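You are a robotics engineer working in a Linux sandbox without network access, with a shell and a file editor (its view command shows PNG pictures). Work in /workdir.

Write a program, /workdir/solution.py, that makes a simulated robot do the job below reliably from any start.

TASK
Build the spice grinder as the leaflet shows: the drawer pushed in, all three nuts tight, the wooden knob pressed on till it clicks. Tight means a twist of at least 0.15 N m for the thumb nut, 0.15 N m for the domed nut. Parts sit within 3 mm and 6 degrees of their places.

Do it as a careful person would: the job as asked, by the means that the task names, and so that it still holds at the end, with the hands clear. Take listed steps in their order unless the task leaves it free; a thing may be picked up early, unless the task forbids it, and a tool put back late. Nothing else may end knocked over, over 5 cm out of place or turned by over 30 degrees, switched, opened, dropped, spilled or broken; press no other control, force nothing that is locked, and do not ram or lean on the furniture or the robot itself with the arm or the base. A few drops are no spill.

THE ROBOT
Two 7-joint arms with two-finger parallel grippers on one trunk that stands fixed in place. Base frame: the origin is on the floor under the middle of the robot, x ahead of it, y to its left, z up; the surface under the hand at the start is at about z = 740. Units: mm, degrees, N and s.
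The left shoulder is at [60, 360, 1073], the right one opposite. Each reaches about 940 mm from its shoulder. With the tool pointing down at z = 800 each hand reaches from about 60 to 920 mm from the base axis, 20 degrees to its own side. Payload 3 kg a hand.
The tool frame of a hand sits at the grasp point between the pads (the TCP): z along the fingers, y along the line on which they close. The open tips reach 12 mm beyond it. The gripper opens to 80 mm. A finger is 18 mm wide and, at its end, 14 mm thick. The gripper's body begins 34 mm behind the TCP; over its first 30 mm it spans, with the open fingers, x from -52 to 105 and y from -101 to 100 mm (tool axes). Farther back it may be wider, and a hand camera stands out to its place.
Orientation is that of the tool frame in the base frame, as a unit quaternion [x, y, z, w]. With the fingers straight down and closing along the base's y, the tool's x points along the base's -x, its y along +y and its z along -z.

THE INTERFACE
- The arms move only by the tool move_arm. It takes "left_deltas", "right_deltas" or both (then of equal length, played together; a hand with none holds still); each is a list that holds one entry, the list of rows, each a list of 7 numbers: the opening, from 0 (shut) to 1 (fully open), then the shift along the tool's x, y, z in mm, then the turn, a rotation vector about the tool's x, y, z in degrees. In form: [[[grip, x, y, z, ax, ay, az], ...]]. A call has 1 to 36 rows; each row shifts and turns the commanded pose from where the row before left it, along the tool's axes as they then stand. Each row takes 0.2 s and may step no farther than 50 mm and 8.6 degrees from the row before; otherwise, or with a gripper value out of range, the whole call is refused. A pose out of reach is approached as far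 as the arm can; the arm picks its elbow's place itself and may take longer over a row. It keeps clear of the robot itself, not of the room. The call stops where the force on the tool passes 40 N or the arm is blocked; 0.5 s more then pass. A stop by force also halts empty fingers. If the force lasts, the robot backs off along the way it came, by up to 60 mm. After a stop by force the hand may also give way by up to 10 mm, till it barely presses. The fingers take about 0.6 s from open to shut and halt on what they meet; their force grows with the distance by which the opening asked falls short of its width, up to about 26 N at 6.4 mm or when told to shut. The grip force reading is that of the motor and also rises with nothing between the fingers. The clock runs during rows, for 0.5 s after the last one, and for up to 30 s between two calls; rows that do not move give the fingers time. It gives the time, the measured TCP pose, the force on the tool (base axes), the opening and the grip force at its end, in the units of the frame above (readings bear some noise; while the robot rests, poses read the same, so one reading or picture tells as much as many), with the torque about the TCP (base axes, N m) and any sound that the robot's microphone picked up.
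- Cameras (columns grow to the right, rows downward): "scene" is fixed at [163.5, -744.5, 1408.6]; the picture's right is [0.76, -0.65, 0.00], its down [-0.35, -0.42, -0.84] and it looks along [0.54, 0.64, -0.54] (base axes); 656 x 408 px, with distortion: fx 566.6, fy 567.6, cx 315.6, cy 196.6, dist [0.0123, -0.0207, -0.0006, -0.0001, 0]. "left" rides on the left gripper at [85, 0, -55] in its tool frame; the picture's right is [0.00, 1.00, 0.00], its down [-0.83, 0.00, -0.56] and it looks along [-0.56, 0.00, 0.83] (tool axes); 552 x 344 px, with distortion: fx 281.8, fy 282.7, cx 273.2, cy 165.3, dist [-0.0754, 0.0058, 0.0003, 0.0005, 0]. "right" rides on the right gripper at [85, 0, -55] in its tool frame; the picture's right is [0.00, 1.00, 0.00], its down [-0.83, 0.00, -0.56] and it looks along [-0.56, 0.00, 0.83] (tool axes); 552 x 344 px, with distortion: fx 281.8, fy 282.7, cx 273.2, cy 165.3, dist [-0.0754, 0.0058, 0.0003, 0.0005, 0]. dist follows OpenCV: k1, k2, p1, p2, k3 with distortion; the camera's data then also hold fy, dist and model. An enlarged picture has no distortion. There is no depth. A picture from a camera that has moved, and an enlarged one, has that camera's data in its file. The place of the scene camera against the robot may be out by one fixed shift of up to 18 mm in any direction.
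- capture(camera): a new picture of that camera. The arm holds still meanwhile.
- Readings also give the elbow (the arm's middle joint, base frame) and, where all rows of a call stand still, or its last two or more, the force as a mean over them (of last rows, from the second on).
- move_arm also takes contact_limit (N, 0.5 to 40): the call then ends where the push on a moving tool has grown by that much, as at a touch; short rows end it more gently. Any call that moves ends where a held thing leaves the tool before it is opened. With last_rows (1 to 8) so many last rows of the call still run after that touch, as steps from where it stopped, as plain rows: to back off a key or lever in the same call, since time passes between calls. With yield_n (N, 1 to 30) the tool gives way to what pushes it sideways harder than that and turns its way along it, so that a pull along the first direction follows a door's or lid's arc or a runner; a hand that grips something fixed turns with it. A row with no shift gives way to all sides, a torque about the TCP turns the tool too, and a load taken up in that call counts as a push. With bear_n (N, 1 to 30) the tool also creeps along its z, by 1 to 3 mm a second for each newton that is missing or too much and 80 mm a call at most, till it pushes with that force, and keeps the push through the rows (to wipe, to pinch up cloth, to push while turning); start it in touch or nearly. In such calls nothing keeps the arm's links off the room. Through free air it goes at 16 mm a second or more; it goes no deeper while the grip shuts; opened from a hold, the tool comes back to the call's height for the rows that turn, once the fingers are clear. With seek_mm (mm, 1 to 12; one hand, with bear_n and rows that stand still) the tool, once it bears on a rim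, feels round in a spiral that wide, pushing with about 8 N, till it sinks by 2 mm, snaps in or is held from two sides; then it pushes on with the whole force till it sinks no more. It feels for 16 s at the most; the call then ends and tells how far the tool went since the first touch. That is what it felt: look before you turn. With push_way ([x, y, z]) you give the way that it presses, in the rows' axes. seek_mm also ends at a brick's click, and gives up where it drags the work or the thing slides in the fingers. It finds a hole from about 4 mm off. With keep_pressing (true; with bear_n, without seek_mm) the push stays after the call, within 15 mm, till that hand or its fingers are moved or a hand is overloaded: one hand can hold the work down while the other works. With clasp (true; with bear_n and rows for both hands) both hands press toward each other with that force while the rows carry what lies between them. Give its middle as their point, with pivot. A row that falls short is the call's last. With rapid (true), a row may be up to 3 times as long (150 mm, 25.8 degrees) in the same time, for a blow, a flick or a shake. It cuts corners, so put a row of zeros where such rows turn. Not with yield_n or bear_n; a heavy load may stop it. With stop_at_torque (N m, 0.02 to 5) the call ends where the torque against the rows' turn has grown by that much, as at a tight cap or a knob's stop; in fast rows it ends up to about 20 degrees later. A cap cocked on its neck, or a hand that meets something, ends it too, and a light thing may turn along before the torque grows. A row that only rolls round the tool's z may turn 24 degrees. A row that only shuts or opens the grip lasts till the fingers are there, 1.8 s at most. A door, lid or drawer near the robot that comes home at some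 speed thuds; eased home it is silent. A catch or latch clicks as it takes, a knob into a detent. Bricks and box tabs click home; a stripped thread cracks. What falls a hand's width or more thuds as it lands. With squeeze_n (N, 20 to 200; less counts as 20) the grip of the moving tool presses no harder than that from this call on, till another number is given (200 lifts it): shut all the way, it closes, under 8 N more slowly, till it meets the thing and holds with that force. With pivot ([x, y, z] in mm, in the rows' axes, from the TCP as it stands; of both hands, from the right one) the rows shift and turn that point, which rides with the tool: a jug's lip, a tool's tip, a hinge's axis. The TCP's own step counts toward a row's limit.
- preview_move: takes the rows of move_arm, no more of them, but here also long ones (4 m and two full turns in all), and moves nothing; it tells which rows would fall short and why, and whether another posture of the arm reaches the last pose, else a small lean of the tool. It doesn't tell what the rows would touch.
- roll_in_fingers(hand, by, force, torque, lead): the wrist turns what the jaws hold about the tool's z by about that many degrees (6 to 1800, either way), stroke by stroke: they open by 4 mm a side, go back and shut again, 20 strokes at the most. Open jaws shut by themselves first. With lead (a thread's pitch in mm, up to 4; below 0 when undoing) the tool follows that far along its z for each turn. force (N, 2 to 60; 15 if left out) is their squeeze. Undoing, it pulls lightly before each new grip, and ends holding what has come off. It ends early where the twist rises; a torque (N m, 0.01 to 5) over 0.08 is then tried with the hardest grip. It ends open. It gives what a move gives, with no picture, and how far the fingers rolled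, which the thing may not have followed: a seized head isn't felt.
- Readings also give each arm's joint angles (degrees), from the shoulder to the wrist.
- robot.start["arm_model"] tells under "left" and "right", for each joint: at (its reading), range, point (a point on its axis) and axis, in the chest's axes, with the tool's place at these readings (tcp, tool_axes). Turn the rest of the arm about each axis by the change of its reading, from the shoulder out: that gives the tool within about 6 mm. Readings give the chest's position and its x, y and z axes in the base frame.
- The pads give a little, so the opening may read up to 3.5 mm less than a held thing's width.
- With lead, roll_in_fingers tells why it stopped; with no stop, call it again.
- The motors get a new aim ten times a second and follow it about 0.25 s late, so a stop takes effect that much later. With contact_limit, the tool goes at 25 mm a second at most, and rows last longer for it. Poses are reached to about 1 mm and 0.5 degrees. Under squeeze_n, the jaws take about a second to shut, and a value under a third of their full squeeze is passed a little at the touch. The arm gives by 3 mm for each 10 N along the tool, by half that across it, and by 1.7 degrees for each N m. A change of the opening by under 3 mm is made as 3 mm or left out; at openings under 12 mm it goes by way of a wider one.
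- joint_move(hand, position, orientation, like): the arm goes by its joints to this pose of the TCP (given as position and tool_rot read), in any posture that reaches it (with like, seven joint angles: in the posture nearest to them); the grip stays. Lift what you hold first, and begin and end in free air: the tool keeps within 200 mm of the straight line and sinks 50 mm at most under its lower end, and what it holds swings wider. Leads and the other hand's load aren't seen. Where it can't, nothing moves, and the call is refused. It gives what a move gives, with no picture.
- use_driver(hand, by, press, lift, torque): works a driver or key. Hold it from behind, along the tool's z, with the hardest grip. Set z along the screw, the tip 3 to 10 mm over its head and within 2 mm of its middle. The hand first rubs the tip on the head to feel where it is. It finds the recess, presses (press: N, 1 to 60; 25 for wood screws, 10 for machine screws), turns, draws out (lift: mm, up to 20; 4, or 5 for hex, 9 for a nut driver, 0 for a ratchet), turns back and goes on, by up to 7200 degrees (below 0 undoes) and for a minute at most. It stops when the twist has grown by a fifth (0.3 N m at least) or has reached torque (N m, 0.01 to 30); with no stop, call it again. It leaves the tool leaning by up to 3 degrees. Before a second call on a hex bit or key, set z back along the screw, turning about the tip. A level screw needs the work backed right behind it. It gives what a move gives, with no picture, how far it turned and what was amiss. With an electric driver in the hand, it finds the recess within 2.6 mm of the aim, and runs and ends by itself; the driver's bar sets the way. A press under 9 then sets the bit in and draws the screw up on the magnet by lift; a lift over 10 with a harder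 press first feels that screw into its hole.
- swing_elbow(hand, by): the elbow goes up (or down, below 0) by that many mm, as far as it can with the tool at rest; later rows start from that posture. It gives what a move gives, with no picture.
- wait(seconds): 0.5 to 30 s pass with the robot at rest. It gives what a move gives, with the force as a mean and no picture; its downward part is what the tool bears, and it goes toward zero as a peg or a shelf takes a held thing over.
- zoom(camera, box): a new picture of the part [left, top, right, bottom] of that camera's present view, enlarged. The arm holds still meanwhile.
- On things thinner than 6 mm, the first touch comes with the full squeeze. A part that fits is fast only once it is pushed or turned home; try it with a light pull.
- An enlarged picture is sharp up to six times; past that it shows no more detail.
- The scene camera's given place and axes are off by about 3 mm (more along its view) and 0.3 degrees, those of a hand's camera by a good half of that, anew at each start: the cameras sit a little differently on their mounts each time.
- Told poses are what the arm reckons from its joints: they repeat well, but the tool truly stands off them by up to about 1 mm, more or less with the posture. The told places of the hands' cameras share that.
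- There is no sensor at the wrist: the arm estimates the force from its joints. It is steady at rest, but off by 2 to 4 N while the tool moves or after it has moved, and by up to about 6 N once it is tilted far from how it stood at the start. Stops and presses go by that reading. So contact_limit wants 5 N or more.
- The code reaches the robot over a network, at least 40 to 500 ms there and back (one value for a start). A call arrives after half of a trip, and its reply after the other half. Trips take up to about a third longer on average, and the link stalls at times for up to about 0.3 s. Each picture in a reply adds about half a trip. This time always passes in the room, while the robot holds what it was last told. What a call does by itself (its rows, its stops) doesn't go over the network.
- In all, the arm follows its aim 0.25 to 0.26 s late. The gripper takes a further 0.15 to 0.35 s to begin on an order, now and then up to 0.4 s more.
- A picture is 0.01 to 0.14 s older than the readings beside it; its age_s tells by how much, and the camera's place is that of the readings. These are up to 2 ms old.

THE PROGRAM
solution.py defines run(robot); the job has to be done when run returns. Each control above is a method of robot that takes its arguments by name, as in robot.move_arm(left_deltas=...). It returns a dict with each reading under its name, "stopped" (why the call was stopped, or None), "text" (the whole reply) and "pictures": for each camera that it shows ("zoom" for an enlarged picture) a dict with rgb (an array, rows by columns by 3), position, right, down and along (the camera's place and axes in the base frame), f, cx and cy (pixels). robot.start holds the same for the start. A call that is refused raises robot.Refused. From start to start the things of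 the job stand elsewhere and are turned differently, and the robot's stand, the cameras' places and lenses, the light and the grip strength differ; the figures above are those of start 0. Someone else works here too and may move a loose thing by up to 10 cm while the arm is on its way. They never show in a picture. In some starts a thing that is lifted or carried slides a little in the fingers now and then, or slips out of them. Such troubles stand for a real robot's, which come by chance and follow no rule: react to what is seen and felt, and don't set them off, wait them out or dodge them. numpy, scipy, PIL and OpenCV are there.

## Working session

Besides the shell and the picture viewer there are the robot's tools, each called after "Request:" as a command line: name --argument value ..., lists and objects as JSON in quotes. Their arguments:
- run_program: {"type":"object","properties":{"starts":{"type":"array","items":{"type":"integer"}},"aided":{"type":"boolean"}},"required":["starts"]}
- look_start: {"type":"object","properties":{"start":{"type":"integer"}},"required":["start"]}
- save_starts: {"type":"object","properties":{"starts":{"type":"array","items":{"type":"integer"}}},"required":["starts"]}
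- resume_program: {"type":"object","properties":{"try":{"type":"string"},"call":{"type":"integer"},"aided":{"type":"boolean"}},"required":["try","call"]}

Start 0 reads:
clock: 0.0
left_position: [511.3, 242.2, 1018.1]
left_tool_rot: [-0.001, 1.0, 0.0, 0.0]
left_wrist_force: [0.0, 0.0, 0.0]
left_wrist_torque: [0.0, 0.0, 0.0]
left_finger_gap: 80.0
left_finger_force: 0.0
left_joint angles: [8.7, -10.0, 5.8, 138.3, 1.3, 51.7, 13.7]
left_elbow: [84.1, 348.0, 1398.0]
right_position: [553.8, -276.7, 1103.1]
right_tool_rot: [0.002, 1.0, 0.0, -0.001]
right_wrist_force: [0.0, 0.0, 0.0]
right_wrist_torque: [0.0, 0.0, 0.0]
right_finger_gap: 80.0
right_finger_force: 0.0
right_joint angles: [4.6, -9.4, 4.7, 124.4, 0.9, 65.0, 9.1]
right_elbow: [89.1, -350.9, 1397.8]
chest position: [0.0, -0.0, 1072.8]
chest axes: [[1.0, 0.0004, 0.0], [-0.0004, 1.0, 0.0], [0.0, 0.0, 1.0]]
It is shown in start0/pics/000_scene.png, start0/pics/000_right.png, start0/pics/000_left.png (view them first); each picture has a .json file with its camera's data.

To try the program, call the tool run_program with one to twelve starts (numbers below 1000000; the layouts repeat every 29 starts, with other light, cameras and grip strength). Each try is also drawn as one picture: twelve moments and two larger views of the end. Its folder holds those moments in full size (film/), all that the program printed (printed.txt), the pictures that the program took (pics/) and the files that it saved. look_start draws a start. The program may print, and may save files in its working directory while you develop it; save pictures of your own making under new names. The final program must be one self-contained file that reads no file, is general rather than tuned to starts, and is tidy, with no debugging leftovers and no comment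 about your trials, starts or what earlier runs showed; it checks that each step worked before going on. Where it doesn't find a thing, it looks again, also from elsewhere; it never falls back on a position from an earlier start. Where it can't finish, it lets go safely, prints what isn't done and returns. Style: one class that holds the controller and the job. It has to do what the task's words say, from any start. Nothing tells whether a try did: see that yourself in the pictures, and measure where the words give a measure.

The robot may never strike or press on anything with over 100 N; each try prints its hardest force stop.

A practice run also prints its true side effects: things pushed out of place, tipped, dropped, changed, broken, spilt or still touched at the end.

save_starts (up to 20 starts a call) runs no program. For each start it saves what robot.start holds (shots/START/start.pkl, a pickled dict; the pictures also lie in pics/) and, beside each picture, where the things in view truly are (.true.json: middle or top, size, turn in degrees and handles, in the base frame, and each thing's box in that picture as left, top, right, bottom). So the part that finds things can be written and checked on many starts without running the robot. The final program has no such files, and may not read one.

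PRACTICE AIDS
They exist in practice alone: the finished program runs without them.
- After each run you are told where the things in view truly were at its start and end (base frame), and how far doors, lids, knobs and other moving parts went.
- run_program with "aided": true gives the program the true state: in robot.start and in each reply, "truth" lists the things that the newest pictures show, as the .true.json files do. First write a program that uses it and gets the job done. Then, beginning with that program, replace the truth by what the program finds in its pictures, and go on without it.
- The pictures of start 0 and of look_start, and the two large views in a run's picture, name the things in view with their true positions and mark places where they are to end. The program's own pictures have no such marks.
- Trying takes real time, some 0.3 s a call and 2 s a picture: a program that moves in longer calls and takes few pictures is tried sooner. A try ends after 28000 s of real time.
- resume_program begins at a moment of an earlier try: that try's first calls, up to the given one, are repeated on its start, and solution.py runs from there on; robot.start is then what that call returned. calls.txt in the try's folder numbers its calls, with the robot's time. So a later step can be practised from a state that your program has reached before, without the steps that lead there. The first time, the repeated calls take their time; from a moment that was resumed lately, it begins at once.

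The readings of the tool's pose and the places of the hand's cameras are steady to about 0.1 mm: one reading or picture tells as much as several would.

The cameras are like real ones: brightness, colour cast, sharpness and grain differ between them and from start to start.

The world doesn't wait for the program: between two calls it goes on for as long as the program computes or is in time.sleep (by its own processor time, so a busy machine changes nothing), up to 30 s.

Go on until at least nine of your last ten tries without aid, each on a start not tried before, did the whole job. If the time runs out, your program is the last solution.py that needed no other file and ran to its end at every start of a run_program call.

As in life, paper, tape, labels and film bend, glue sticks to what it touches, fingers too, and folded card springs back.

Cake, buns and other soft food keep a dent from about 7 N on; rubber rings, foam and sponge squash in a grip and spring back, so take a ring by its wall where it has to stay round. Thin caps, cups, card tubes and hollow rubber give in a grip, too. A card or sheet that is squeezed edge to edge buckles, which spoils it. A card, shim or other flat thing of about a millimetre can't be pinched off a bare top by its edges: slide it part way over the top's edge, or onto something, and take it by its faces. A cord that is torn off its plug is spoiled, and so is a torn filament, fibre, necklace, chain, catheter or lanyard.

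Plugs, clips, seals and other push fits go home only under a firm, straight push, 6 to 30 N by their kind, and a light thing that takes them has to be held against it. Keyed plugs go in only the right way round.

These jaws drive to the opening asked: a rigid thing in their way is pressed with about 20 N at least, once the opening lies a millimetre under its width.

```bash
cd /workdir; ls -laR . | head -50; cat start0/pics/*.json; nproc; free -g; python -V
```

```text
.:
total 16
drwxr-xr-x  4 agent agent 4096 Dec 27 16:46 .
drwxr-xr-x 22 root  root  4096 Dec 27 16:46 ..
drwxr-xr-x  2 agent agent 4096 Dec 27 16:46 pics
drwxr-xr-x  3 agent agent 4096 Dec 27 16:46 start0

./pics:
total 8
drwxr-xr-x 2 agent agent 4096 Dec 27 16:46 .
drwxr-xr-x 4 agent agent 4096 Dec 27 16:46 ..

./start0:
total 12
drwxr-xr-x 3 agent agent 4096 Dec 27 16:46 .
drwxr-xr-x 4 agent agent 4096 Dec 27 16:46 ..
drwxr-xr-x 2 agent agent 4096 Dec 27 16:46 pics

./start0/pics:
total 924
drwxr-xr-x 2 agent agent   4096 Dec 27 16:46 .
drwxr-xr-x 3 agent agent   4096 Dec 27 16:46 ..
-rw-r--r-- 1 agent agent    269 Jan  1  1970 000_left.json
-rw-r--r-- 1 agent agent 281257 Jan  1  1970 000_left.png
-rw-r--r-- 1 agent agent    271 Jan  1  1970 000_right.json
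-rw-r--r-- 1 agent agent 254566 Jan  1  1970 000_right.png
-rw-r--r-- 1 agent agent    275 Jan  1  1970 000_scene.json
-rw-r--r-- 1 agent agent 381668 Jan  1  1970 000_scene.png
{"position": [425.6, 242.4, 1072.5], "right": [-0.002, 1.0, 0.0007], "down": [0.8269, 0.0012, 0.5624], "along": [0.5624, 0.0017, -0.8269], "f": 281.8, "cx": 273.2, "cy": 165.3, "fy": 282.7, "dist": [-0.0754, 0.0058, 0.0003, 0.0005, 0], "model": "radial", "age_s": 0.03}{"position": [468.7, -276.3, 1158.6], "right": [0.0026, 1.0, 0.0011], "down": [0.827, -0.0028, 0.5623], "along": [0.5623, -0.0006, -0.827], "f": 281.8, "cx": 273.2, "cy": 165.3, "fy": 282.7, "dist": [-0.0754, 0.0058, 0.0003, 0.0005, 0], "model": "radial", "age_s": 0.045}{"position": [163.5, -744.5, 1408.6], "right": [0.7625, -0.647, 0.0], "down": [-0.3525, -0.4155, -0.8385], "along": [0.5425, 0.6394, -0.5449], "f": 566.6, "cx": 315.6, "cy": 196.6, "fy": 567.6, "dist": [0.0123, -0.0207, -0.0006, -0.0001, 0], "model": "radial", "age_s": 0.02}2
               total        used        free      shared  buff/cache   available
Mem:               3           0           3           0           0           3
Swap:              0           0           0
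Python 3.13.15
```

View /workdir/start0/pics/000_scene.png

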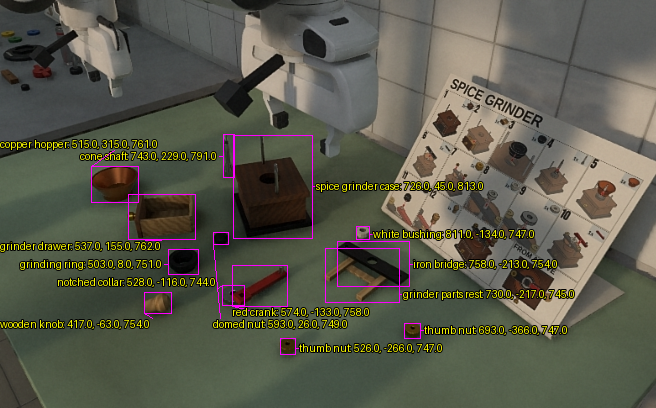

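View /workdir/start0/pics/000_right.png

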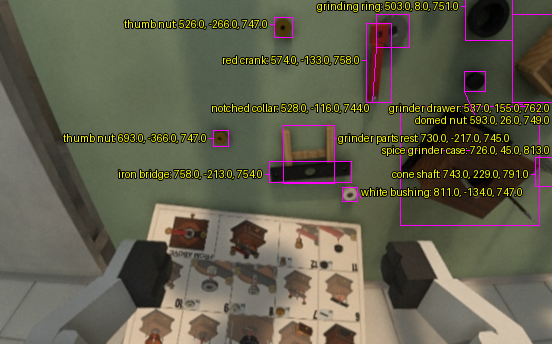

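View /workdir/start0/pics/000_left.png

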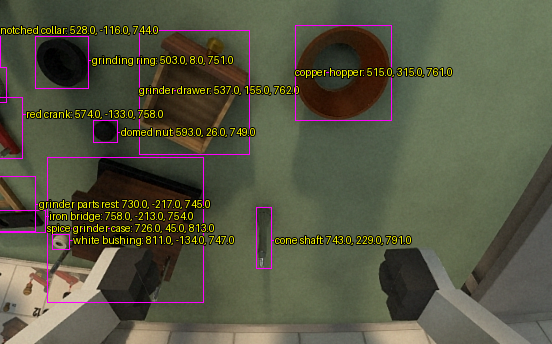

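Request:
save_starts --starts '[0,1,2,3,4,5,6,7,8,9,10,11,12,13,14,15,16,17,18,19]'

```text
shots/0: start.pkl, pics/000_scene.true.json, pics/000_right.true.json, pics/000_left.true.json
shots/1: start.pkl, pics/000_scene.true.json, pics/000_right.true.json, pics/000_left.true.json
shots/2: start.pkl, pics/000_scene.true.json, pics/000_right.true.json, pics/000_left.true.json
shots/3: start.pkl, pics/000_scene.true.json, pics/000_right.true.json, pics/000_left.true.json
shots/4: start.pkl, pics/000_scene.true.json, pics/000_right.true.json, pics/000_left.true.json
shots/5: start.pkl, pics/000_scene.true.json, pics/000_right.true.json, pics/000_left.true.json
shots/6: start.pkl, pics/000_scene.true.json, pics/000_right.true.json, pics/000_left.true.json
shots/7: start.pkl, pics/000_scene.true.json, pics/000_right.true.json, pics/000_left.true.json
shots/8: start.pkl, pics/000_scene.true.json, pics/000_right.true.json, pics/000_left.true.json
shots/9: start.pkl, pics/000_scene.true.json, pics/000_right.true.json, pics/000_left.true.json
shots/10: start.pkl, pics/000_scene.true.json, pics/000_right.true.json, pics/000_left.true.json
shots/11: start.pkl, pics/000_scene.true.json, pics/000_right.true.json, pics/000_left.true.json
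shots/12: start.pkl, pics/000_scene.true.json, pics/000_right.true.json, pics/000_left.true.json
shots/13: start.pkl, pics/000_scene.true.json, pics/000_right.true.json, pics/000_left.true.json
shots/14: start.pkl, pics/000_scene.true.json, pics/000_right.true.json, pics/000_left.true.json
shots/15: start.pkl, pics/000_scene.true.json, pics/000_right.true.json, pics/000_left.true.json
shots/16: start.pkl, pics/000_scene.true.json, pics/000_right.true.json, pics/000_left.true.json
shots/17: start.pkl, pics/000_scene.true.json, pics/000_right.true.json, pics/000_left.true.json
shots/18: start.pkl, pics/000_scene.true.json, pics/000_right.true.json, pics/000_left.true.json
shots/19: start.pkl, pics/000_scene.true.json, pics/000_right.true.json, pics/000_left.true.json
```

```bash
cd /workdir; cat > solution.py <<'E'
import numpy as np, pickle
from PIL import Image
def run(robot):
    print({k:(v if k not in('pictures',) else list(v)) for k,v in robot.start.items()})
    boxes=[(380,70,630,340),(420,70,530,170),(500,90,630,200),(400,130,500,220),(470,150,600,260),(380,170,490,270),(450,220,580,330)]
    for b in boxes:
        r=robot.zoom(camera='scene',box=list(b))
        p=r['pictures']['zoom']
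        print({k:(v if k!='rgb' else v.shape) for k,v in p.items()})
    print(r['text'])
    for b in [(130,200,370,344),(150,200,260,290),(250,200,370,290)]:
        r=robot.zoom(camera='right',box=list(b))
    for b in [(220,120,330,240),(80,150,210,250),(130,220,300,320),(310,210,430,350)]:
        r=robot.zoom(camera='scene',box=list(b))
E
```

```text
(no output)
```

Request:
run_program --starts '[0]' --aided true

```text
start 0: the program ran to its end; ended at 1 s after 14 calls; force stops 0; side effects: none; picture: runs/002_start0/film.png
truly, at the start (base frame, mm): spice grinder case middle [726.0, 45.0, 813.0], turned 67.0 degrees; grinder drawer middle [537.0, 155.0, 762.0], turned -121.0 degrees; grinding ring middle [503.0, 8.0, 751.0], turned -130.0 degrees; cone shaft middle [743.0, 229.0, 791.0], turned -116.0 degrees; copper hopper middle [515.0, 315.0, 761.0], turned 106.0 degrees; iron bridge middle [758.0, -213.0, 754.0], turned -84.0 degrees; white bushing middle [811.0, -134.0, 747.0], turned -85.0 degrees; notched collar middle [528.0, -116.0, 744.0], turned 111.0 degrees; red crank middle [574.0, -133.0, 758.0], turned 7.0 degrees; thumb nut middle [526.0, -266.0, 747.0], turned 1.0 degrees; thumb nut middle [693.0, -366.0, 747.0], turned -23.0 degrees; domed nut middle [593.0, 26.0, 749.0], turned -48.0 degrees; wooden knob middle [417.0, -63.0, 754.0], turned 151.0 degrees; grinder parts rest middle [730.0, -217.0, 745.0], turned -84.0 degrees
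truly, at the end (base frame, mm): spice grinder case middle [726.0, 45.0, 813.0], turned 67.0 degrees; grinder drawer middle [537.0, 155.0, 762.0], turned -121.0 degrees; grinding ring middle [503.0, 8.0, 751.0], turned -130.0 degrees; cone shaft middle [743.0, 229.0, 791.0], turned -116.0 degrees; copper hopper middle [515.0, 315.0, 761.0], turned 106.0 degrees; iron bridge middle [758.0, -213.0, 754.0], turned -84.0 degrees; white bushing middle [811.0, -134.0, 747.0], turned -85.0 degrees; notched collar middle [528.0, -116.0, 744.0], turned 111.0 degrees; red crank middle [574.0, -133.0, 758.0], turned 7.0 degrees; thumb nut middle [526.0, -266.0, 747.0], turned 1.0 degrees; thumb nut middle [693.0, -366.0, 747.0], turned -23.0 degrees; domed nut middle [593.0, 26.0, 749.0], turned -48.0 degrees; wooden knob middle [417.0, -63.0, 754.0], turned 151.0 degrees; grinder parts rest middle [730.0, -217.0, 745.0], turned -84.0 degrees
ge': [[-164.0, 164.0], [-99.0, 99.0], [-164.0, 164.0], [6.0, 174.0], [-164.0, 164.0], [-33.0, 179.0], [-209.0, 119.0]], 'point': [[60.0, -360.0, 0.0], [60.0, -360.0, 0.0], [8.7, -364.2, 311.8], [89.1, -350.9, 325.2], [467.1, -290.7, 237.1], [467.1, -290.7, 237.1], [553.9, -277.1, 130.0]], 'axis': [[0.0, 0.0, 1.0], [-0.0807, 0.9967, 0.0], [-0.1623, -0.0131, 0.9867], [-0.1602, 0.987, -0.0132], [0.8949, 0.1396, -0.4239], [-0.1537, 0.9881, 0.0009], [-0.001, 0.0007, -1.0]], 'slides': [False, False, False, False, False, False, False], 'tcp': [553.8, -277.1, 30.0], 'tool_axes': [[-1.0, 0.0039, 0.001], [0.0039, 1.0, 0.0007], [-0.001, 0.0007, -1.0]]}}}
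{'position': array([ 163.5, -744.5, 1408.6]), 'right': array([ 0.7625, -0.647 ,  0.    ]), 'down': array([-0.3525, -0.4155, -0.8385]), 'along': array([ 0.5425,  0.6394, -0.5449]), 'f': 865.8, 'cx': 133.5, 'cy': 192.8, 'age_s': 0.037, 'rgb': (412, 656, 3)}
{'position': array([ 163.5, -744.5, 1408.6]), 'right': array([ 0.7625, -0.647 ,  0.    ]), 'down': array([-0.3525, -0.4155, -0.8385]), 'along': array([ 0.5425,  0.6394, -0.5449]), 'f': 2339.3, 'cx': -329.5, 'cy': 520.8, 'age_s': 0.027, 'rgb': (412, 656, 3)}
{'position': array([ 163.5, -744.5, 1408.6]), 'right': array([ 0.7625, -0.647 ,  0.    ]), 'down': array([-0.3525, -0.4155, -0.8385]), 'along': array([ 0.5425,  0.6394, -0.5449]), 'f': 2125.0, 'cx': -606.1, 'cy': 398.3, 'age_s': 0.04, 'rgb': (412, 656, 3)}
{'position': array([ 163.5, -744.5, 1408.6]), 'right': array([ 0.7625, -0.647 ,  0.    ]), 'down': array([-0.3525, -0.4155, -0.8385]), 'along': array([ 0.5425,  0.6394, -0.5449]), 'f': 2596.7, 'cx': -287.6, 'cy': 304.3, 'age_s': 0.03, 'rgb': (412, 656, 3)}
{'position': array([ 163.5, -744.5, 1408.6]), 'right': array([ 0.7625, -0.647 ,  0.    ]), 'down': array([-0.3525, -0.4155, -0.8385]), 'along': array([ 0.5425,  0.6394, -0.5449]), 'f': 2126.6, 'cx': -494.3, 'cy': 174.1, 'age_s': 0.043, 'rgb': (412, 656, 3)}
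{'position': array([ 163.5, -744.5, 1408.6]), 'right': array([ 0.7625, -0.647 ,  0.    ]), 'down': array([-0.3525, -0.4155, -0.8385]), 'along': array([ 0.5425,  0.6394, -0.5449]), 'f': 2335.3, 'cx': -164.0, 'cy': 109.4, 'age_s': 0.033, 'rgb': (412, 656, 3)}
{'position': array([ 163.5, -744.5, 1408.6]), 'right': array([ 0.7625, -0.647 ,  0.    ]), 'down': array([-0.3525, -0.4155, -0.8385]), 'along': array([ 0.5425,  0.6394, -0.5449]), 'f': 2125.0, 'cx': -419.1, 'cy': -87.7, 'age_s': 0.046, 'rgb': (412, 656, 3)}
3.75 times; it has an f, cx and cy of its own
```

```bash
cd /workdir; ls -R runs | head -80; cat runs/002_start0/printed.txt | head -c 5000; echo; cat shots/0/pics/000_scene.true.json; cat runs/002_start0/calls.txt
```

```text
runs:
002_start0

runs/002_start0:
calls.txt
film
film.png
pics
printed.txt
solution.py

runs/002_start0/film:
00_0s.png
01_0s.png
02_0s.png
03_0s.png
04_0s.png
05_0s.png
06_1s.png
07_1s.png
08_1s.png
09_1s.png
10_1s.png
11_1s.png

runs/002_start0/pics:
000_left.json
000_left.png
000_right.json
000_right.png
000_scene.json
000_scene.png
001_zoom.json
001_zoom.png
002_zoom.json
002_zoom.png
003_zoom.json
003_zoom.png
004_zoom.json
004_zoom.png
005_zoom.json
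005_zoom.png
006_zoom.json
006_zoom.png
007_zoom.json
007_zoom.png
008_zoom.json
008_zoom.png
009_zoom.json
009_zoom.png
010_zoom.json
010_zoom.png
011_zoom.json
011_zoom.png
012_zoom.json
012_zoom.png
013_zoom.json
013_zoom.png
014_zoom.json
014_zoom.png
{'stopped': None, 'text': 'clock: 0.0\nleft_position: [511.3, 242.2, 1018.1]\nleft_tool_rot: [-0.001, 1.0, 0.0, 0.0]\nleft_wrist_force: [0.0, 0.0, 0.0]\nleft_wrist_torque: [0.0, 0.0, 0.0]\nleft_finger_gap: 80.0\nleft_finger_force: 0.0\nleft_joint angles: [8.7, -10.0, 5.8, 138.3, 1.3, 51.7, 13.7]\nleft_elbow: [84.1, 348.0, 1398.0]\nright_position: [553.8, -276.7, 1103.1]\nright_tool_rot: [0.002, 1.0, 0.0, -0.001]\nright_wrist_force: [0.0, 0.0, 0.0]\nright_wrist_torque: [0.0, 0.0, 0.0]\nright_finger_gap: 80.0\nright_finger_force: 0.0\nright_joint angles: [4.6, -9.4, 4.7, 124.4, 0.9, 65.0, 9.1]\nright_elbow: [89.1, -350.9, 1397.8]\nchest position: [0.0, -0.0, 1072.8]\nchest axes: [[1.0, 0.0004, 0.0], [-0.0004, 1.0, 0.0], [0.0, 0.0, 1.0]]', 'clock': 0.0, 'left_position': [511.3, 242.2, 1018.1], 'left_tool_rot': [-0.001, 1.0, 0.0, 0.0], 'left_wrist_force': [0.0, 0.0, 0.0], 'left_wrist_torque': [0.0, 0.0, 0.0], 'left_finger_gap': 80.0, 'left_finger_force': 0.0, 'left_joint angles': [8.7, -10.0, 5.8, 138.3, 1.3, 51.7, 13.7], 'left_elbow': [84.1, 348.0, 1398.0], 'right_position': [553.8, -276.7, 1103.1], 'right_tool_rot': [0.002, 1.0, 0.0, -0.001], 'right_wrist_force': [0.0, 0.0, 0.0], 'right_wrist_torque': [0.0, 0.0, 0.0], 'right_finger_gap': 80.0, 'right_finger_force': 0.0, 'right_joint angles': [4.6, -9.4, 4.7, 124.4, 0.9, 65.0, 9.1], 'right_elbow': [89.1, -350.9, 1397.8], 'chest position': [0.0, -0.0, 1072.8], 'chest axes': [[1.0, 0.0004, 0.0], [-0.0004, 1.0, 0.0], [0.0, 0.0, 1.0]], 'truth': [{'name': 'spice grinder case',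 'centre': [726.0, 45.0, 813.0], 'size': [148.0, 132.0, 147.0], 'yaw': 67.0, 'tilt': 0, 'foot_top_z': [740.0, 887.0]}, {'name': 'grinder drawer', 'centre': [537.0, 155.0, 762.0], 'size': [90.0, 126.0, 45.0], 'yaw': -121.0, 'tilt': 0, 'foot_top_z': [740.0, 785.0]}, {'name': 'grinding ring', 'centre': [503.0, 8.0, 751.0], 'size': [52.0, 52.0, 22.0], 'yaw': -130.0, 'tilt': 0, 'foot_top_z': [740.0, 762.0]}, {'name': 'cone shaft', 'centre': [743.0, 229.0, 791.0], 'size': [25.0, 25.0, 103.0], 'yaw': -116.0, 'tilt': 0, 'foot_top_z': [740.0, 843.0]}, {'name': 'copper hopper', 'centre': [515.0, 315.0, 761.0], 'size': [96.0, 96.0, 42.0], 'yaw': 106.0, 'tilt': 0, 'foot_top_z': [740.0, 782.0]}, {'name': 'iron bridge', 'centre': [758.0, -213.0, 754.0], 'size': [140.0, 28.0, 8.0], 'yaw': -84.0, 'tilt': 0, 'foot_top_z': [750.0, 758.0]}, {'name': 'white bushing', 'centre': [811.0, -134.0, 747.0], 'size': [26.0, 26.0, 15.0], 'yaw': -85.0, 'tilt': 0, 'foot_top_z': [740.0, 755.0]}, {'name': 'notched collar', 'centre': [528.0, -116.0, 744.0], 'size': [40.0, 40.0, 9.0], 'yaw': 111.0, 'tilt': 0, 'foot_top_z': [740.0, 749.0]}, {'name': 'red crank', 'centre': [574.0, -133.0, 758.0], 'size': [110.0, 22.0, 25.0], 'yaw': 7.0, 'tilt': 10, 'foot_top_z': [740.0, 776.0]}, {'name': 'thumb nut', 'centre': [526.0, -266.0, 747.0], 'size': [24.0, 24.0, 14.0], 'yaw': 1.0, 'tilt': 0, 'foot_top_z': [740.0, 754.0]}, {'name': 'thumb nut', 'centre': [693.0, -366.0, 747.0], 'size': [24.0, 24.0, 14.0], 'yaw': -23.0, 'tilt': 0, 'foot_top_z': [740.0, 754.0]}, {'name': 'domed nut', 'centre': [593.0, 26.0, 749.0], 'size': [26.0, 26.0, 19.0], 'yaw': -48.0, 'tilt': 0, 'foot_top_z': [740.0, 759.0]}, {'name': 'wooden knob', 'centre': [417.0, -63.0, 754.0], 'size': [30.0, 30.0, 37.0], 'yaw': 151.0, 'tilt': 80, 'foot_top_z':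 [736.0, 772.0]}, {'name': 'grinder parts rest', 'centre': [730.0, -217.0, 745.0], 'size': [84.0, 104.0, 10.0], 'yaw': -84.0, 'tilt': 0, 'foot_top_z': [740.0, 750.0]}], 'pictures': ['scene', 'right', 'left'], 'arm_model': {'left': {'at': [8.73, -10.04, 5.83, 138.34, 1.27, 51.71, 13.71], 'range': [[-164.0, 164.0], [-99.0, 99.0], [-164.0, 164.0], [6.0, 174.0], [-164.0, 164.0], [-33.0, 179.0], [-209.0, 119.0]], 'point': [[60.0, 360.0, 0.0], [60.0, 360.0, 0.0], [5.5, 368.4, 311.2], [84.1, 347.8, 325.5], [426.1, 262.8, 151.9], [426.1, 262.8, 151.9], [511.5, 242.0, 44.8]], 'axis': [[0.0, 0.0, -1.0], [0.1517, 0.9884, 0.0], [0.1724, -0.0265, -0.9847], [0.2498, 0.9681, 0.0177], [-0.7621, 0.1853, 0.6204], [0.2365, 0.9716, 0.0003], [0.0009, -0.0005, 1.0]], 'slides': [False, False, False, False, False, False, False], 'tcp': [511.4, 242.1, -55.2], 'tool_axes': [[-1.0, -0.0006, 0.0009], [-0.0006, 1.0, 0.0005], [-0.0009, 0.0005, -1.0]]}, 'right': {'at': [4.63, -9.37, 4.66, 124.42, 0.89, 64.97, 9.07], 'range': [[-164.0, 164.0], [-99.0, 99.0], [-164.0, 164.0], [6.0, 174.0], [-164.0, 164.0], [-33.0, 179.0], [-209.0, 119.0]], 'point': [[60.0, -360.0, 0.0], [60.0, -360.0, 0.0], [8.7, -364.2, 311.8], [89.1, -350.9, 325.2], [467.1, -290.7, 237.1], [467.1, -290.7, 237.1], [553.9, -277.1, 130.0]], 'axis': [[0.0, 0.0, 1.0], [-0.0807, 0.9967, 0.0], [-0.1623, -0.0131, 0.9867], [-0.1602, 0.987, -0.0132], [0.8949, 0.1396, -0.4239], [-0.1537, 0.9881, 0.0009], [-0.001, 0.0007, -1.0]], 'slides': [False, False, False, False, False, False, False], 'tcp': [553.8, -277.1, 30.0], 'tool_axes': [[-1.0, 0.0039, 0.001], [0.0039, 1.0, 0.0007], [-0.001, 0.0007, -1.0]]}
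{"time_s": 0.0, "things": [{"name": "spice grinder case", "centre": [726.0, 45.0, 813.0], "size": [148.0, 132.0, 147.0], "yaw": 67.0, "tilt": 0, "foot_top_z": [740.0, 887.0], "box": [233, 135, 312, 238]}, {"name": "grinder drawer", "centre": [537.0, 155.0, 762.0], "size": [90.0, 126.0, 45.0], "yaw": -121.0, "tilt": 0, "foot_top_z": [740.0, 785.0], "box": [128, 194, 195, 239]}, {"name": "grinding ring", "centre": [503.0, 8.0, 751.0], "size": [52.0, 52.0, 22.0], "yaw": -130.0, "tilt": 0, "foot_top_z": [740.0, 762.0], "box": [168, 249, 198, 274]}, {"name": "cone shaft", "centre": [743.0, 229.0, 791.0], "size": [25.0, 25.0, 103.0], "yaw": -116.0, "tilt": 0, "foot_top_z": [740.0, 843.0], "box": [223, 134, 234, 177]}, {"name": "copper hopper", "centre": [515.0, 315.0, 761.0], "size": [96.0, 96.0, 42.0], "yaw": 106.0, "tilt": 0, "foot_top_z": [740.0, 782.0], "box": [91, 166, 138, 202]}, {"name": "iron bridge", "centre": [758.0, -213.0, 754.0], "size": [140.0, 28.0, 8.0], "yaw": -84.0, "tilt": 0, "foot_top_z": [750.0, 758.0], "box": [337, 241, 409, 286]}, {"name": "white bushing", "centre": [811.0, -134.0, 747.0], "size": [26.0, 26.0, 15.0], "yaw": -85.0, "tilt": 0, "foot_top_z": [740.0, 755.0], "box": [356, 226, 369, 239]}, {"name": "notched collar", "centre": [528.0, -116.0, 744.0], "size": [40.0, 40.0, 9.0], "yaw": 111.0, "tilt": 0, "foot_top_z": [740.0, 749.0], "box": [222, 285, 244, 305]}, {"name": "red crank", "centre": [574.0, -133.0, 758.0], "size": [110.0, 22.0, 25.0], "yaw": 7.0, "tilt": 10, "foot_top_z": [740.0, 776.0], "box": [232, 265, 287, 306]}, {"name": "thumb nut", "centre": [526.0, -266.0, 747.0], "size": [24.0, 24.0, 14.0], "yaw": 1.0, "tilt": 0, "foot_top_z": [740.0, 754.0], "box": [280, 338, 295, 354]}, {"name": "thumb nut", "centre": [693.0, -366.0, 747.0],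 "size": [24.0, 24.0, 14.0], "yaw": -23.0, "tilt": 0, "foot_top_z": [740.0, 754.0], "box": [404, 323, 420, 338]}, {"name": "domed nut", "centre": [593.0, 26.0, 749.0], "size": [26.0, 26.0, 19.0], "yaw": -48.0, "tilt": 0, "foot_top_z": [740.0, 759.0], "box": [213, 232, 228, 244]}, {"name": "wooden knob", "centre": [417.0, -63.0, 754.0], "size": [30.0, 30.0, 37.0], "yaw": 151.0, "tilt": 80, "foot_top_z": [736.0, 772.0], "box": [144, 292, 171, 313]}, {"name": "grinder parts rest", "centre": [730.0, -217.0, 745.0], "size": [84.0, 104.0, 10.0], "yaw": -84.0, "tilt": 0, "foot_top_z": [740.0, 750.0], "box": [325, 248, 399, 302]}]}1 0.1 s zoom
2 0.1 s zoom
3 0.2 s zoom
4 0.3 s zoom
5 0.4 s zoom
6 0.5 s zoom
7 0.6 s zoom
8 0.7 s zoom
9 0.8 s zoom
10 0.8 s zoom
11 0.9 s zoom
12 1.0 s zoom
13 1.1 s zoom
14 1.2 s zoom
```

View /workdir/runs/002_start0/film.png

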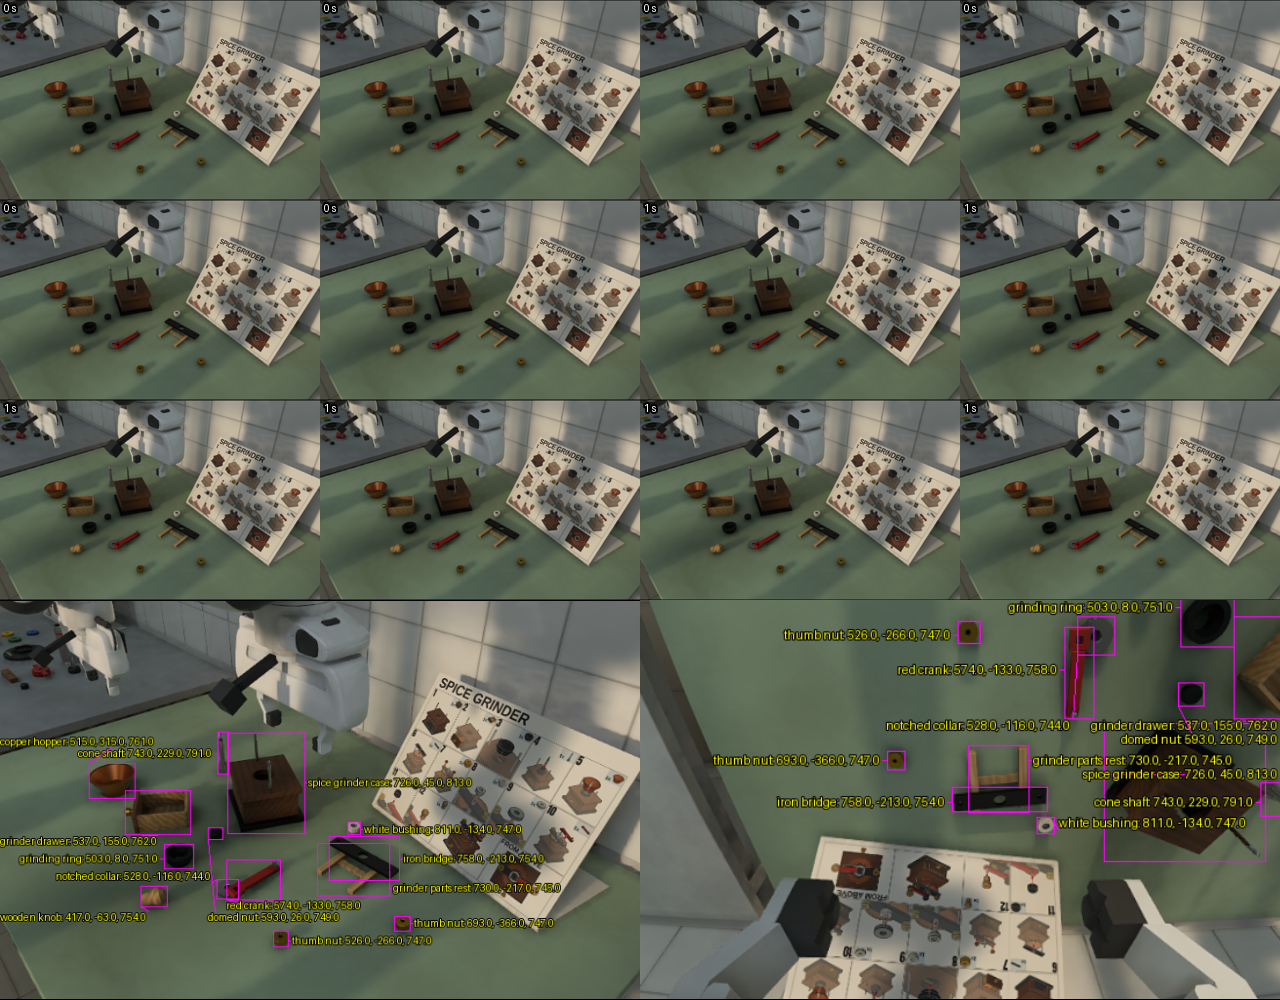

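```bash
cd /workdir; cat > mont.py <<'E'
import sys
from PIL import Image, ImageDraw
def mont(files,out,cols=2,scale=1.0):
    ims=[Image.open(f).convert('RGB') for f in files]
    w=int(max(i.width for i in ims)*scale);h=int(max(i.height for i in ims)*scale)
    rows=(len(ims)+cols-1)//cols
    M=Image.new('RGB',(w*cols,h*rows))
    for k,i in enumerate(ims):
        i=i.resize((int(i.width*scale),int(i.height*scale)),Image.LANCZOS)
        ImageDraw.Draw(i).text((3,3),'/'.join(files[k].split('/')[-3::2]),fill=(255,255,0))
        M.paste(i,((k%cols)*w,(k//cols)*h))
    M.save(out)
if __name__=='__main__':
    mont(sys.argv[4:],sys.argv[1],int(sys.argv[2]),float(sys.argv[3]))
E
P=runs/002_start0/pics; python mont.py m1.png 2 1 $P/00[2-7]_zoom.png; python mont.py m2.png 2 1 $P/008_zoom.png $P/009_zoom.png $P/01[1-4]_zoom.png
```

```text
(no output)
```

View /workdir/m1.png

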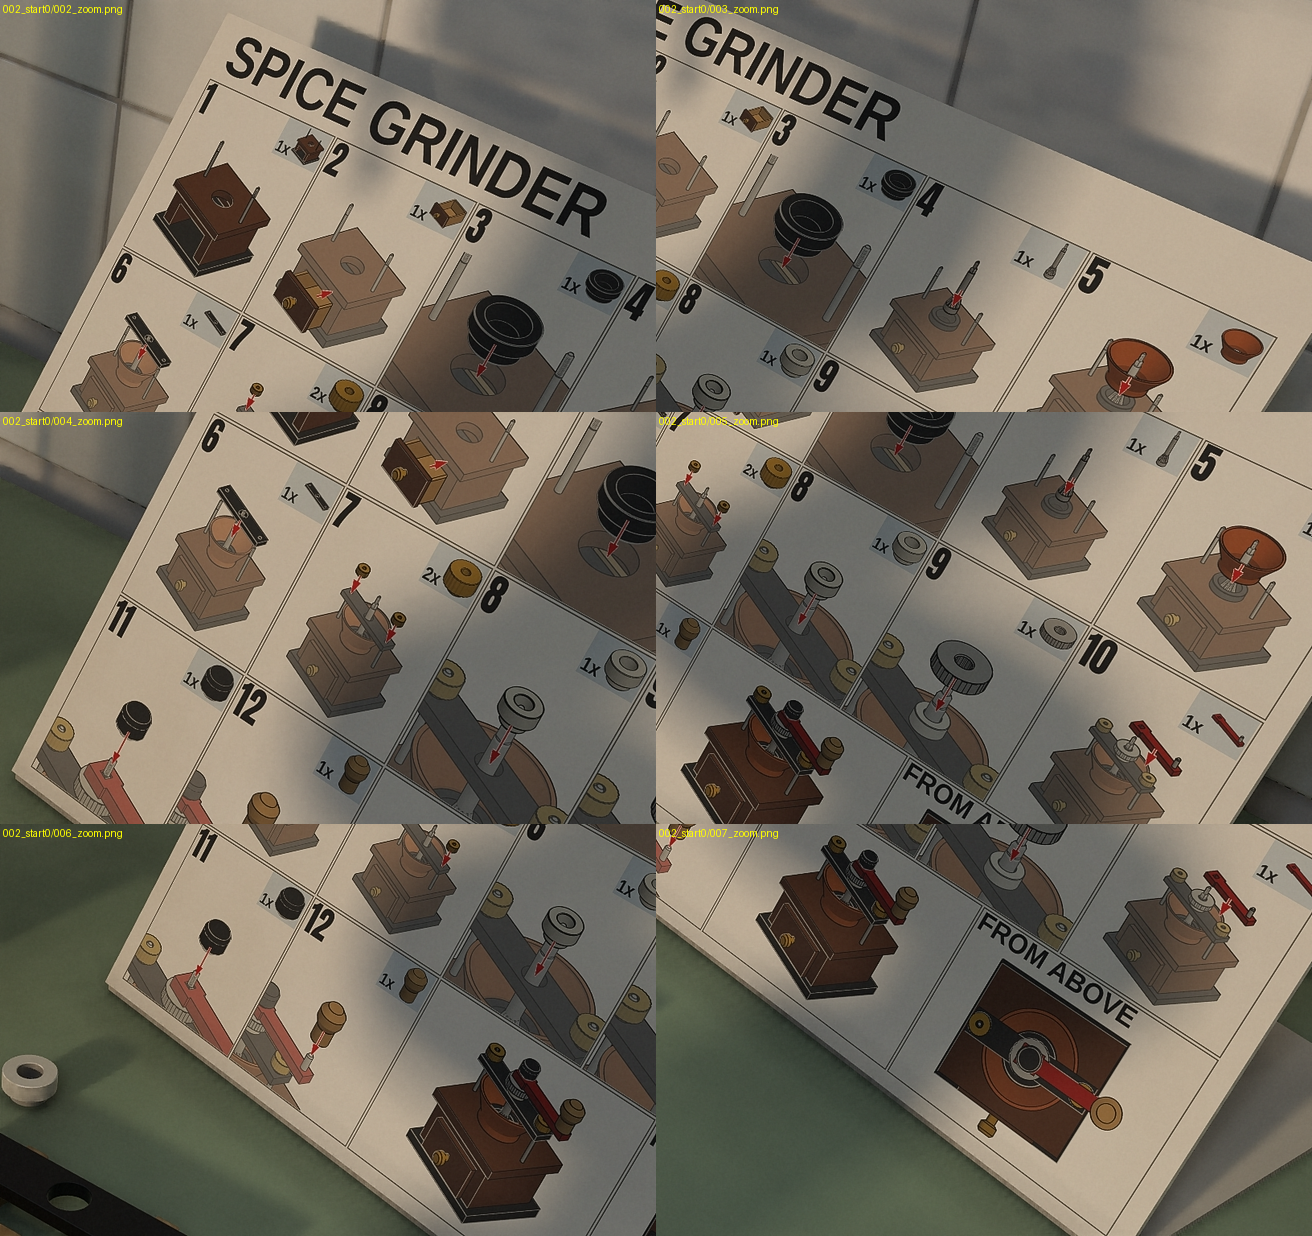

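View /workdir/m2.png

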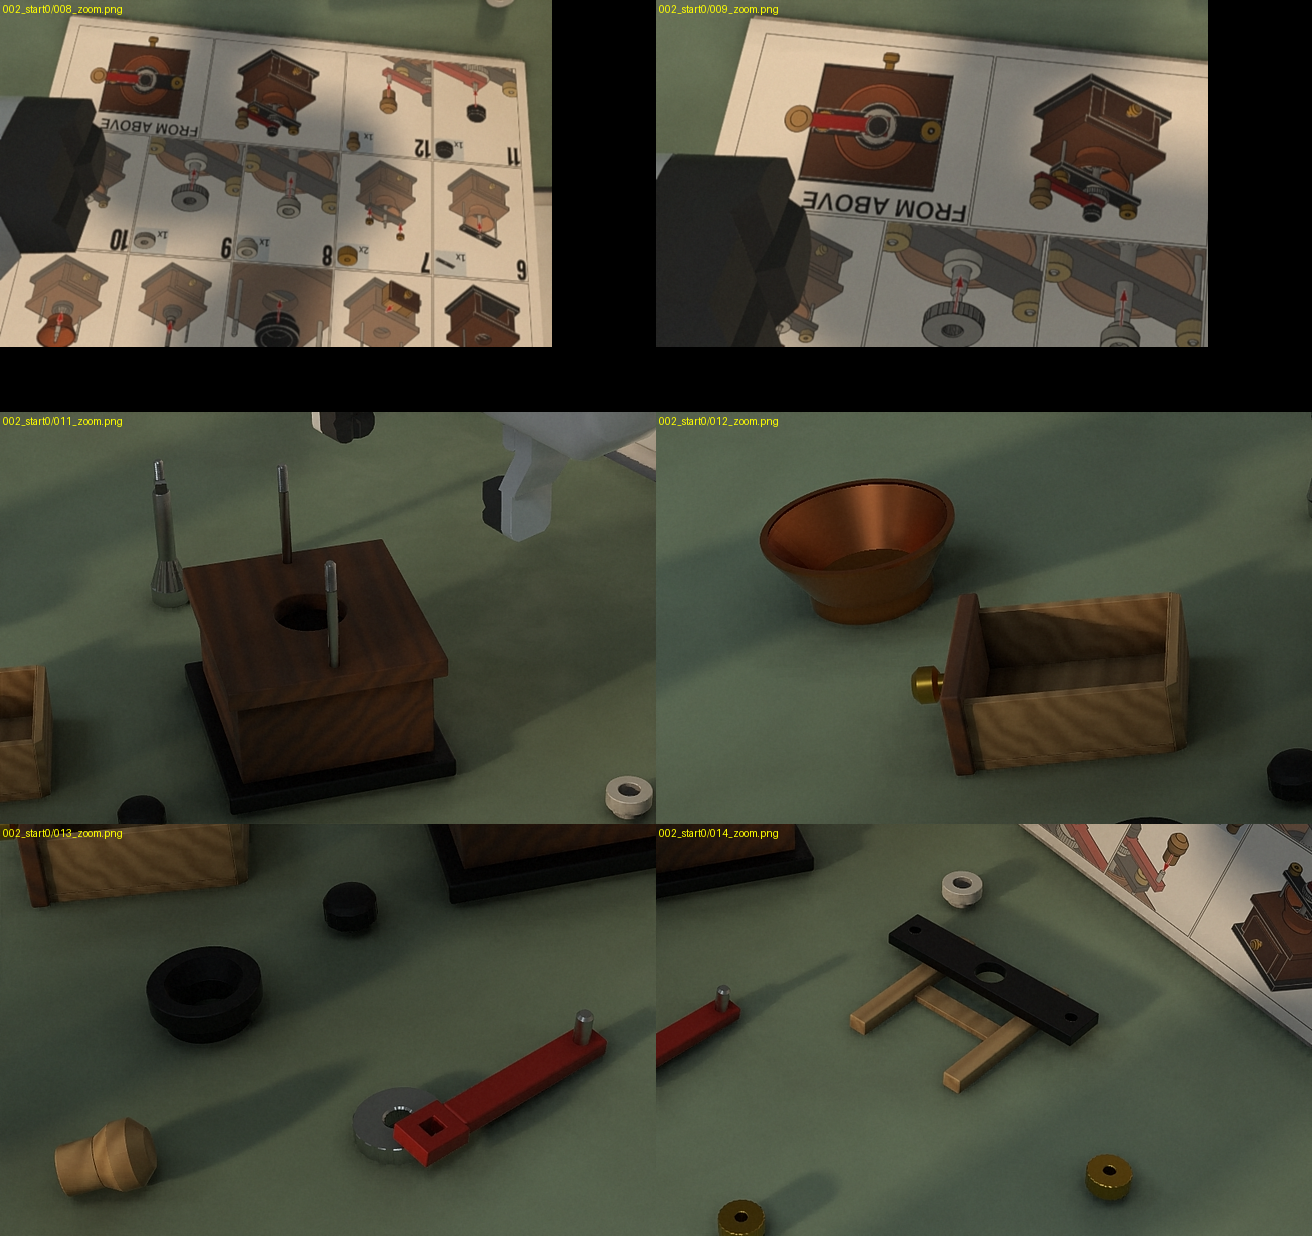

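```bash
cd /workdir; cat > tab.py <<'E'
import json,sys,glob,pickle
rows={}
for s in sorted(int(p.split('/')[1]) for p in glob.glob('shots/*')):
    T={}
    for c in ('scene','left','right'):
        for t in json.load(open(f'shots/{s}/pics/000_{c}.true.json'))['things']:
            T[(t['name'],tuple(t['centre']))]=t
    for (n,c),t in T.items():
        rows.setdefault(n,[]).append((s,[int(x) for x in c],int(t['yaw']),t['tilt'],[int(x) for x in t['foot_top_z']],[int(x) for x in t['size']]))
for n,r in rows.items():
    print(n, set(tuple(x[5]) for x in r))
    print('  '+'; '.join(f"{x[0]}:{x[1][0]},{x[1][1]},{x[1][2]} y{x[2]}"+(f" T{x[3]}" if x[3] else '') for x in r))
E
python tab.py; python mont.py m1.png 3 0.9 shots/{1,2,3,4,5,6,7,8,9,10,11,12}/pics/000_scene.png
```

```text
spice grinder case {(148, 132, 147)}
  0:726,45,813 y67; 1:707,21,813 y-96; 2:669,47,813 y-88; 3:743,-95,813 y-15; 4:828,62,813 y-23; 5:454,95,813 y7; 6:526,133,813 y178; 7:783,105,813 y9; 8:755,59,813 y-1; 9:888,46,813 y59; 10:661,-20,813 y76; 11:805,92,813 y-116; 12:531,252,813 y107; 13:616,-75,813 y169; 14:752,54,813 y100; 15:739,100,813 y91; 16:694,52,813 y56; 17:742,48,813 y-90; 18:491,107,813 y-122; 19:681,12,813 y-101
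grinder drawer {(90, 126, 45)}
  0:537,155,762 y-121; 1:674,173,762 y-89; 2:835,28,762 y-154; 3:527,96,762 y97; 4:602,101,762 y-106; 5:708,167,762 y-71; 6:889,80,762 y-104; 7:655,288,762 y-91; 8:560,97,762 y123; 9:694,4,762 y-4; 10:512,222,762 y19; 11:627,282,762 y-124; 12:529,40,762 y83; 13:516,100,762 y90; 14:468,102,762 y90; 15:546,163,762 y72; 16:604,292,762 y66; 17:550,204,762 y113; 18:742,33,762 y-172; 19:474,248,762 y-146
grinding ring {(52, 52, 22)}
  0:503,8,751 y-130; 1:474,0,751 y90; 2:683,217,751 y140; 3:817,58,751 y-45; 4:766,-79,751 y175; 5:679,-9,751 y70; 6:675,-63,751 y136; 7:752,500,751 y-45; 8:881,346,751 y-97; 9:452,-6,751 y-169; 10:794,-32,751 y-107; 11:839,391,751 y144; 12:884,271,751 y74; 13:877,-94,751 y125; 14:817,211,751 y161; 15:893,277,751 y-164; 16:857,186,751 y86; 17:830,215,751 y-24; 18:847,277,751 y-16; 19:880,-63,751 y-159
cone shaft {(25, 25, 103)}
  0:743,229,791 y-116; 1:759,292,791 y-108; 2:776,317,791 y-78; 3:768,184,791 y-70; 4:783,221,791 y-101; 5:847,282,791 y-86; 6:722,243,791 y-69; 7:897,236,791 y-101; 8:719,261,791 y-112; 9:738,270,791 y-72; 10:694,117,791 y-75; 11:841,294,791 y-82; 12:662,291,791 y-120; 13:746,125,791 y-64; 14:713,339,791 y-103; 15:804,346,791 y-80; 16:723,199,791 y-55; 17:823,334,791 y-71; 18:775,184,791 y-130; 19:717,245,791 y-76
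copper hopper {(96, 96, 42)}
  0:515,315,761 y106; 1:505,264,761 y15; 2:643,406,761 y-63; 3:490,254,761 y-151; 4:660,252,761 y-158; 5:572,435,761 y156; 6:593,352,761 y9; 7:495,337,761 y-167; 8:573,299,761 y141; 9:511,257,761 y42; 10:681,301,761 y91; 11:633,440,761 y-174; 12:731,425,761 y87; 13:587,281,761 y-129; 14:529,266,761 y36; 15:661,339,761 y52; 16:616,429,761 y-172; 17:509,405,761 y86; 18:590,321,761 y146; 19:484,-45,761 y75
iron bridge {(140, 28, 8)}
  0:758,-213,754 y-84; 1:729,-166,754 y-102; 2:758,-156,754 y-98; 3:746,-309,754 y-94; 4:733,-284,754 y-110; 5:740,-136,754 y-81; 6:775,-215,754 y-102; 7:821,-128,754 y-98; 8:772,-236,754 y-107; 9:749,-258,754 y-83; 10:736,-300,754 y-90; 11:846,-194,754 y-86; 12:747,-207,754 y-95; 13:663,-272,754 y-70; 14:804,-164,754 y-107; 15:842,-104,754 y-89; 16:808,-180,754 y-90; 17:785,-155,754 y-106; 18:743,-159,754 y-90; 19:736,-209,754 y-88
white bushing {(26, 26, 15)}
  0:811,-134,747 y-85; 1:835,12,747 y-68; 2:442,148,747 y-54; 3:523,-98,747 y58; 4:445,95,747 y152; 5:504,-167,747 y141; 6:781,48,747 y-52; 7:647,128,747 y-52; 8:710,-73,747 y-55; 9:816,-286,747 y31; 10:674,-219,747 y-160; 11:670,40,747 y47; 12:556,-212,747 y145; 13:436,-240,747 y-129; 14:810,280,747 y114; 15:827,-225,747 y-36; 16:512,43,747 y135; 17:551,90,747 y146; 18:857,40,747 y-61; 19:679,-118,747 y-93
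notched collar {(40, 40, 9)}
  0:528,-116,744 y111; 1:745,-362,744 y55; 2:514,-270,744 y-155; 3:506,-355,744 y-166; 4:560,-285,744 y-103; 5:600,-30,744 y-132; 6:590,-5,744 y-31; 7:689,-29,744 y72; 8:508,-149,744 y-40; 9:672,-137,744 y-76; 10:578,-158,744 y-107; 11:529,-130,744 y117; 12:776,-55,744 y-95; 13:455,-82,744 y-65; 14:544,-318,744 y141; 15:548,-142,744 y83; 16:613,-289,744 y-127; 17:622,-6,744 y26; 18:776,-276,744 y161; 19:447,-238,744 y113
red crank {(110, 22, 25)}
  0:574,-133,758 y7 T10; 1:596,-285,752 y74; 2:407,-101,752 y118; 3:481,-3,752 y-170; 4:621,-462,752 y129; 5:463,-61,752 y-158; 6:574,-163,752 y55; 7:500,117,752 y153; 8:432,-196,752 y-99; 9:768,-128,752 y35; 10:548,-239,752 y0; 11:694,-132,752 y113; 12:651,-268,752 y-85; 13:682,-463,752 y77; 14:606,-140,752 y5; 15:855,142,752 y101; 16:854,-30,752 y96; 17:880,74,752 y-53; 18:640,-323,752 y81; 19:697,-383,752 y-105
thumb nut {(24, 24, 14)}
  0:526,-266,747 y1; 0:693,-366,747 y-23; 1:529,-314,747 y17; 1:579,-118,747 y94; 2:486,8,747 y109; 2:490,91,747 y153; 3:564,-229,747 y87; 3:569,-45,747 y-72; 4:514,-140,747 y179; 4:732,-174,747 y62; 5:766,-15,747 y-141; 5:739,-284,747 y-145; 6:603,-420,747 y-163; 6:749,98,747 y-175; 7:700,-293,747 y36; 7:616,-169,747 y90; 8:791,-85,747 y-144; 8:598,-85,747 y-130; 9:652,-391,747 y119; 9:610,-112,747 y163; 10:517,78,747 y-150; 10:676,-146,747 y56; 11:660,-293,747 y-58; 11:627,121,747 y143; 12:549,-126,747 y33; 12:811,-186,747 y-127; 13:763,-101,747 y150; 13:452,-442,747 y-172; 14:606,153,747 y-24; 14:584,26,747 y-113; 15:501,32,747 y76; 15:722,-73,747 y134; 16:753,-76,747 y79; 16:578,-193,747 y-97; 17:681,-332,747 y31; 17:444,-154,747 y178; 18:557,-160,747 y70; 18:506,-68,747 y174; 19:489,-444,747 y120; 19:779,-110,747 y-90
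domed nut {(26, 26, 19)}
  0:593,26,749 y-48; 1:546,50,749 y24; 2:542,-13,749 y172; 3:691,-219,749 y96; 4:563,-48,749 y-19; 5:585,-123,749 y70; 6:671,16,749 y79; 7:664,67,749 y-151; 8:893,-108,749 y-51; 9:850,-201,749 y-9; 10:819,-242,749 y24; 11:555,-67,749 y46; 12:457,-209,749 y-44; 13:482,-148,749 y-130; 14:563,-58,749 y-141; 15:621,-38,749 y-111; 16:483,-43,749 y109; 17:803,-331,749 y149; 18:580,-292,749 y73; 19:478,-300,749 y-32
wooden knob {(30, 30, 37)}
  0:417,-63,754 y151 T80; 1:504,-146,754 y-142 T80; 2:599,-81,754 y-130 T80; 3:584,-295,754 y-51 T80; 4:447,-191,754 y-63 T80; 5:670,-254,754 y-31 T80; 6:638,-344,754 y14 T80; 7:617,-57,754 y54 T80; 8:642,-218,754 y114 T80; 9:474,-307,754 y-170 T80; 10:612,-300,754 y149 T80; 11:405,-192,754 y-116 T80; 12:550,-66,754 y-29 T80; 13:743,-196,754 y25 T80; 14:594,-217,754 y74 T80; 15:659,-211,754 y25 T80; 16:625,-94,754 y-137 T80; 17:502,-63,754 y-173 T80; 18:477,-174,754 y92 T80; 19:594,-279,754 y-123 T80
grinder parts rest {(84, 104, 10)}
  0:730,-217,745 y-84; 1:702,-160,745 y-102; 2:730,-152,745 y-98; 3:718,-307,745 y-94; 4:707,-275,745 y-110; 5:712,-140,745 y-81; 6:748,-209,745 y-102; 8:745,-227,745 y-107; 9:721,-261,745 y-83; 10:708,-300,745 y-90; 11:818,-195,745 y-86; 12:719,-205,745 y-95; 13:637,-282,745 y-70; 14:778,-155,745 y-107; 16:780,-180,745 y-90; 17:759,-147,745 y-106; 18:715,-159,745 y-90; 19:708,-209,745 y-88
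leaflet {(420, 193, 265)}
  1:909,-348,873 y-90; 2:949,-279,873 y-90; 5:944,-284,873 y-75; 8:960,-362,873 y-91; 11:1010,-261,873 y-83; 14:983,-165,873 y-88; 16:1026,-300,873 y-95; 19:947,-399,873 y-82
```

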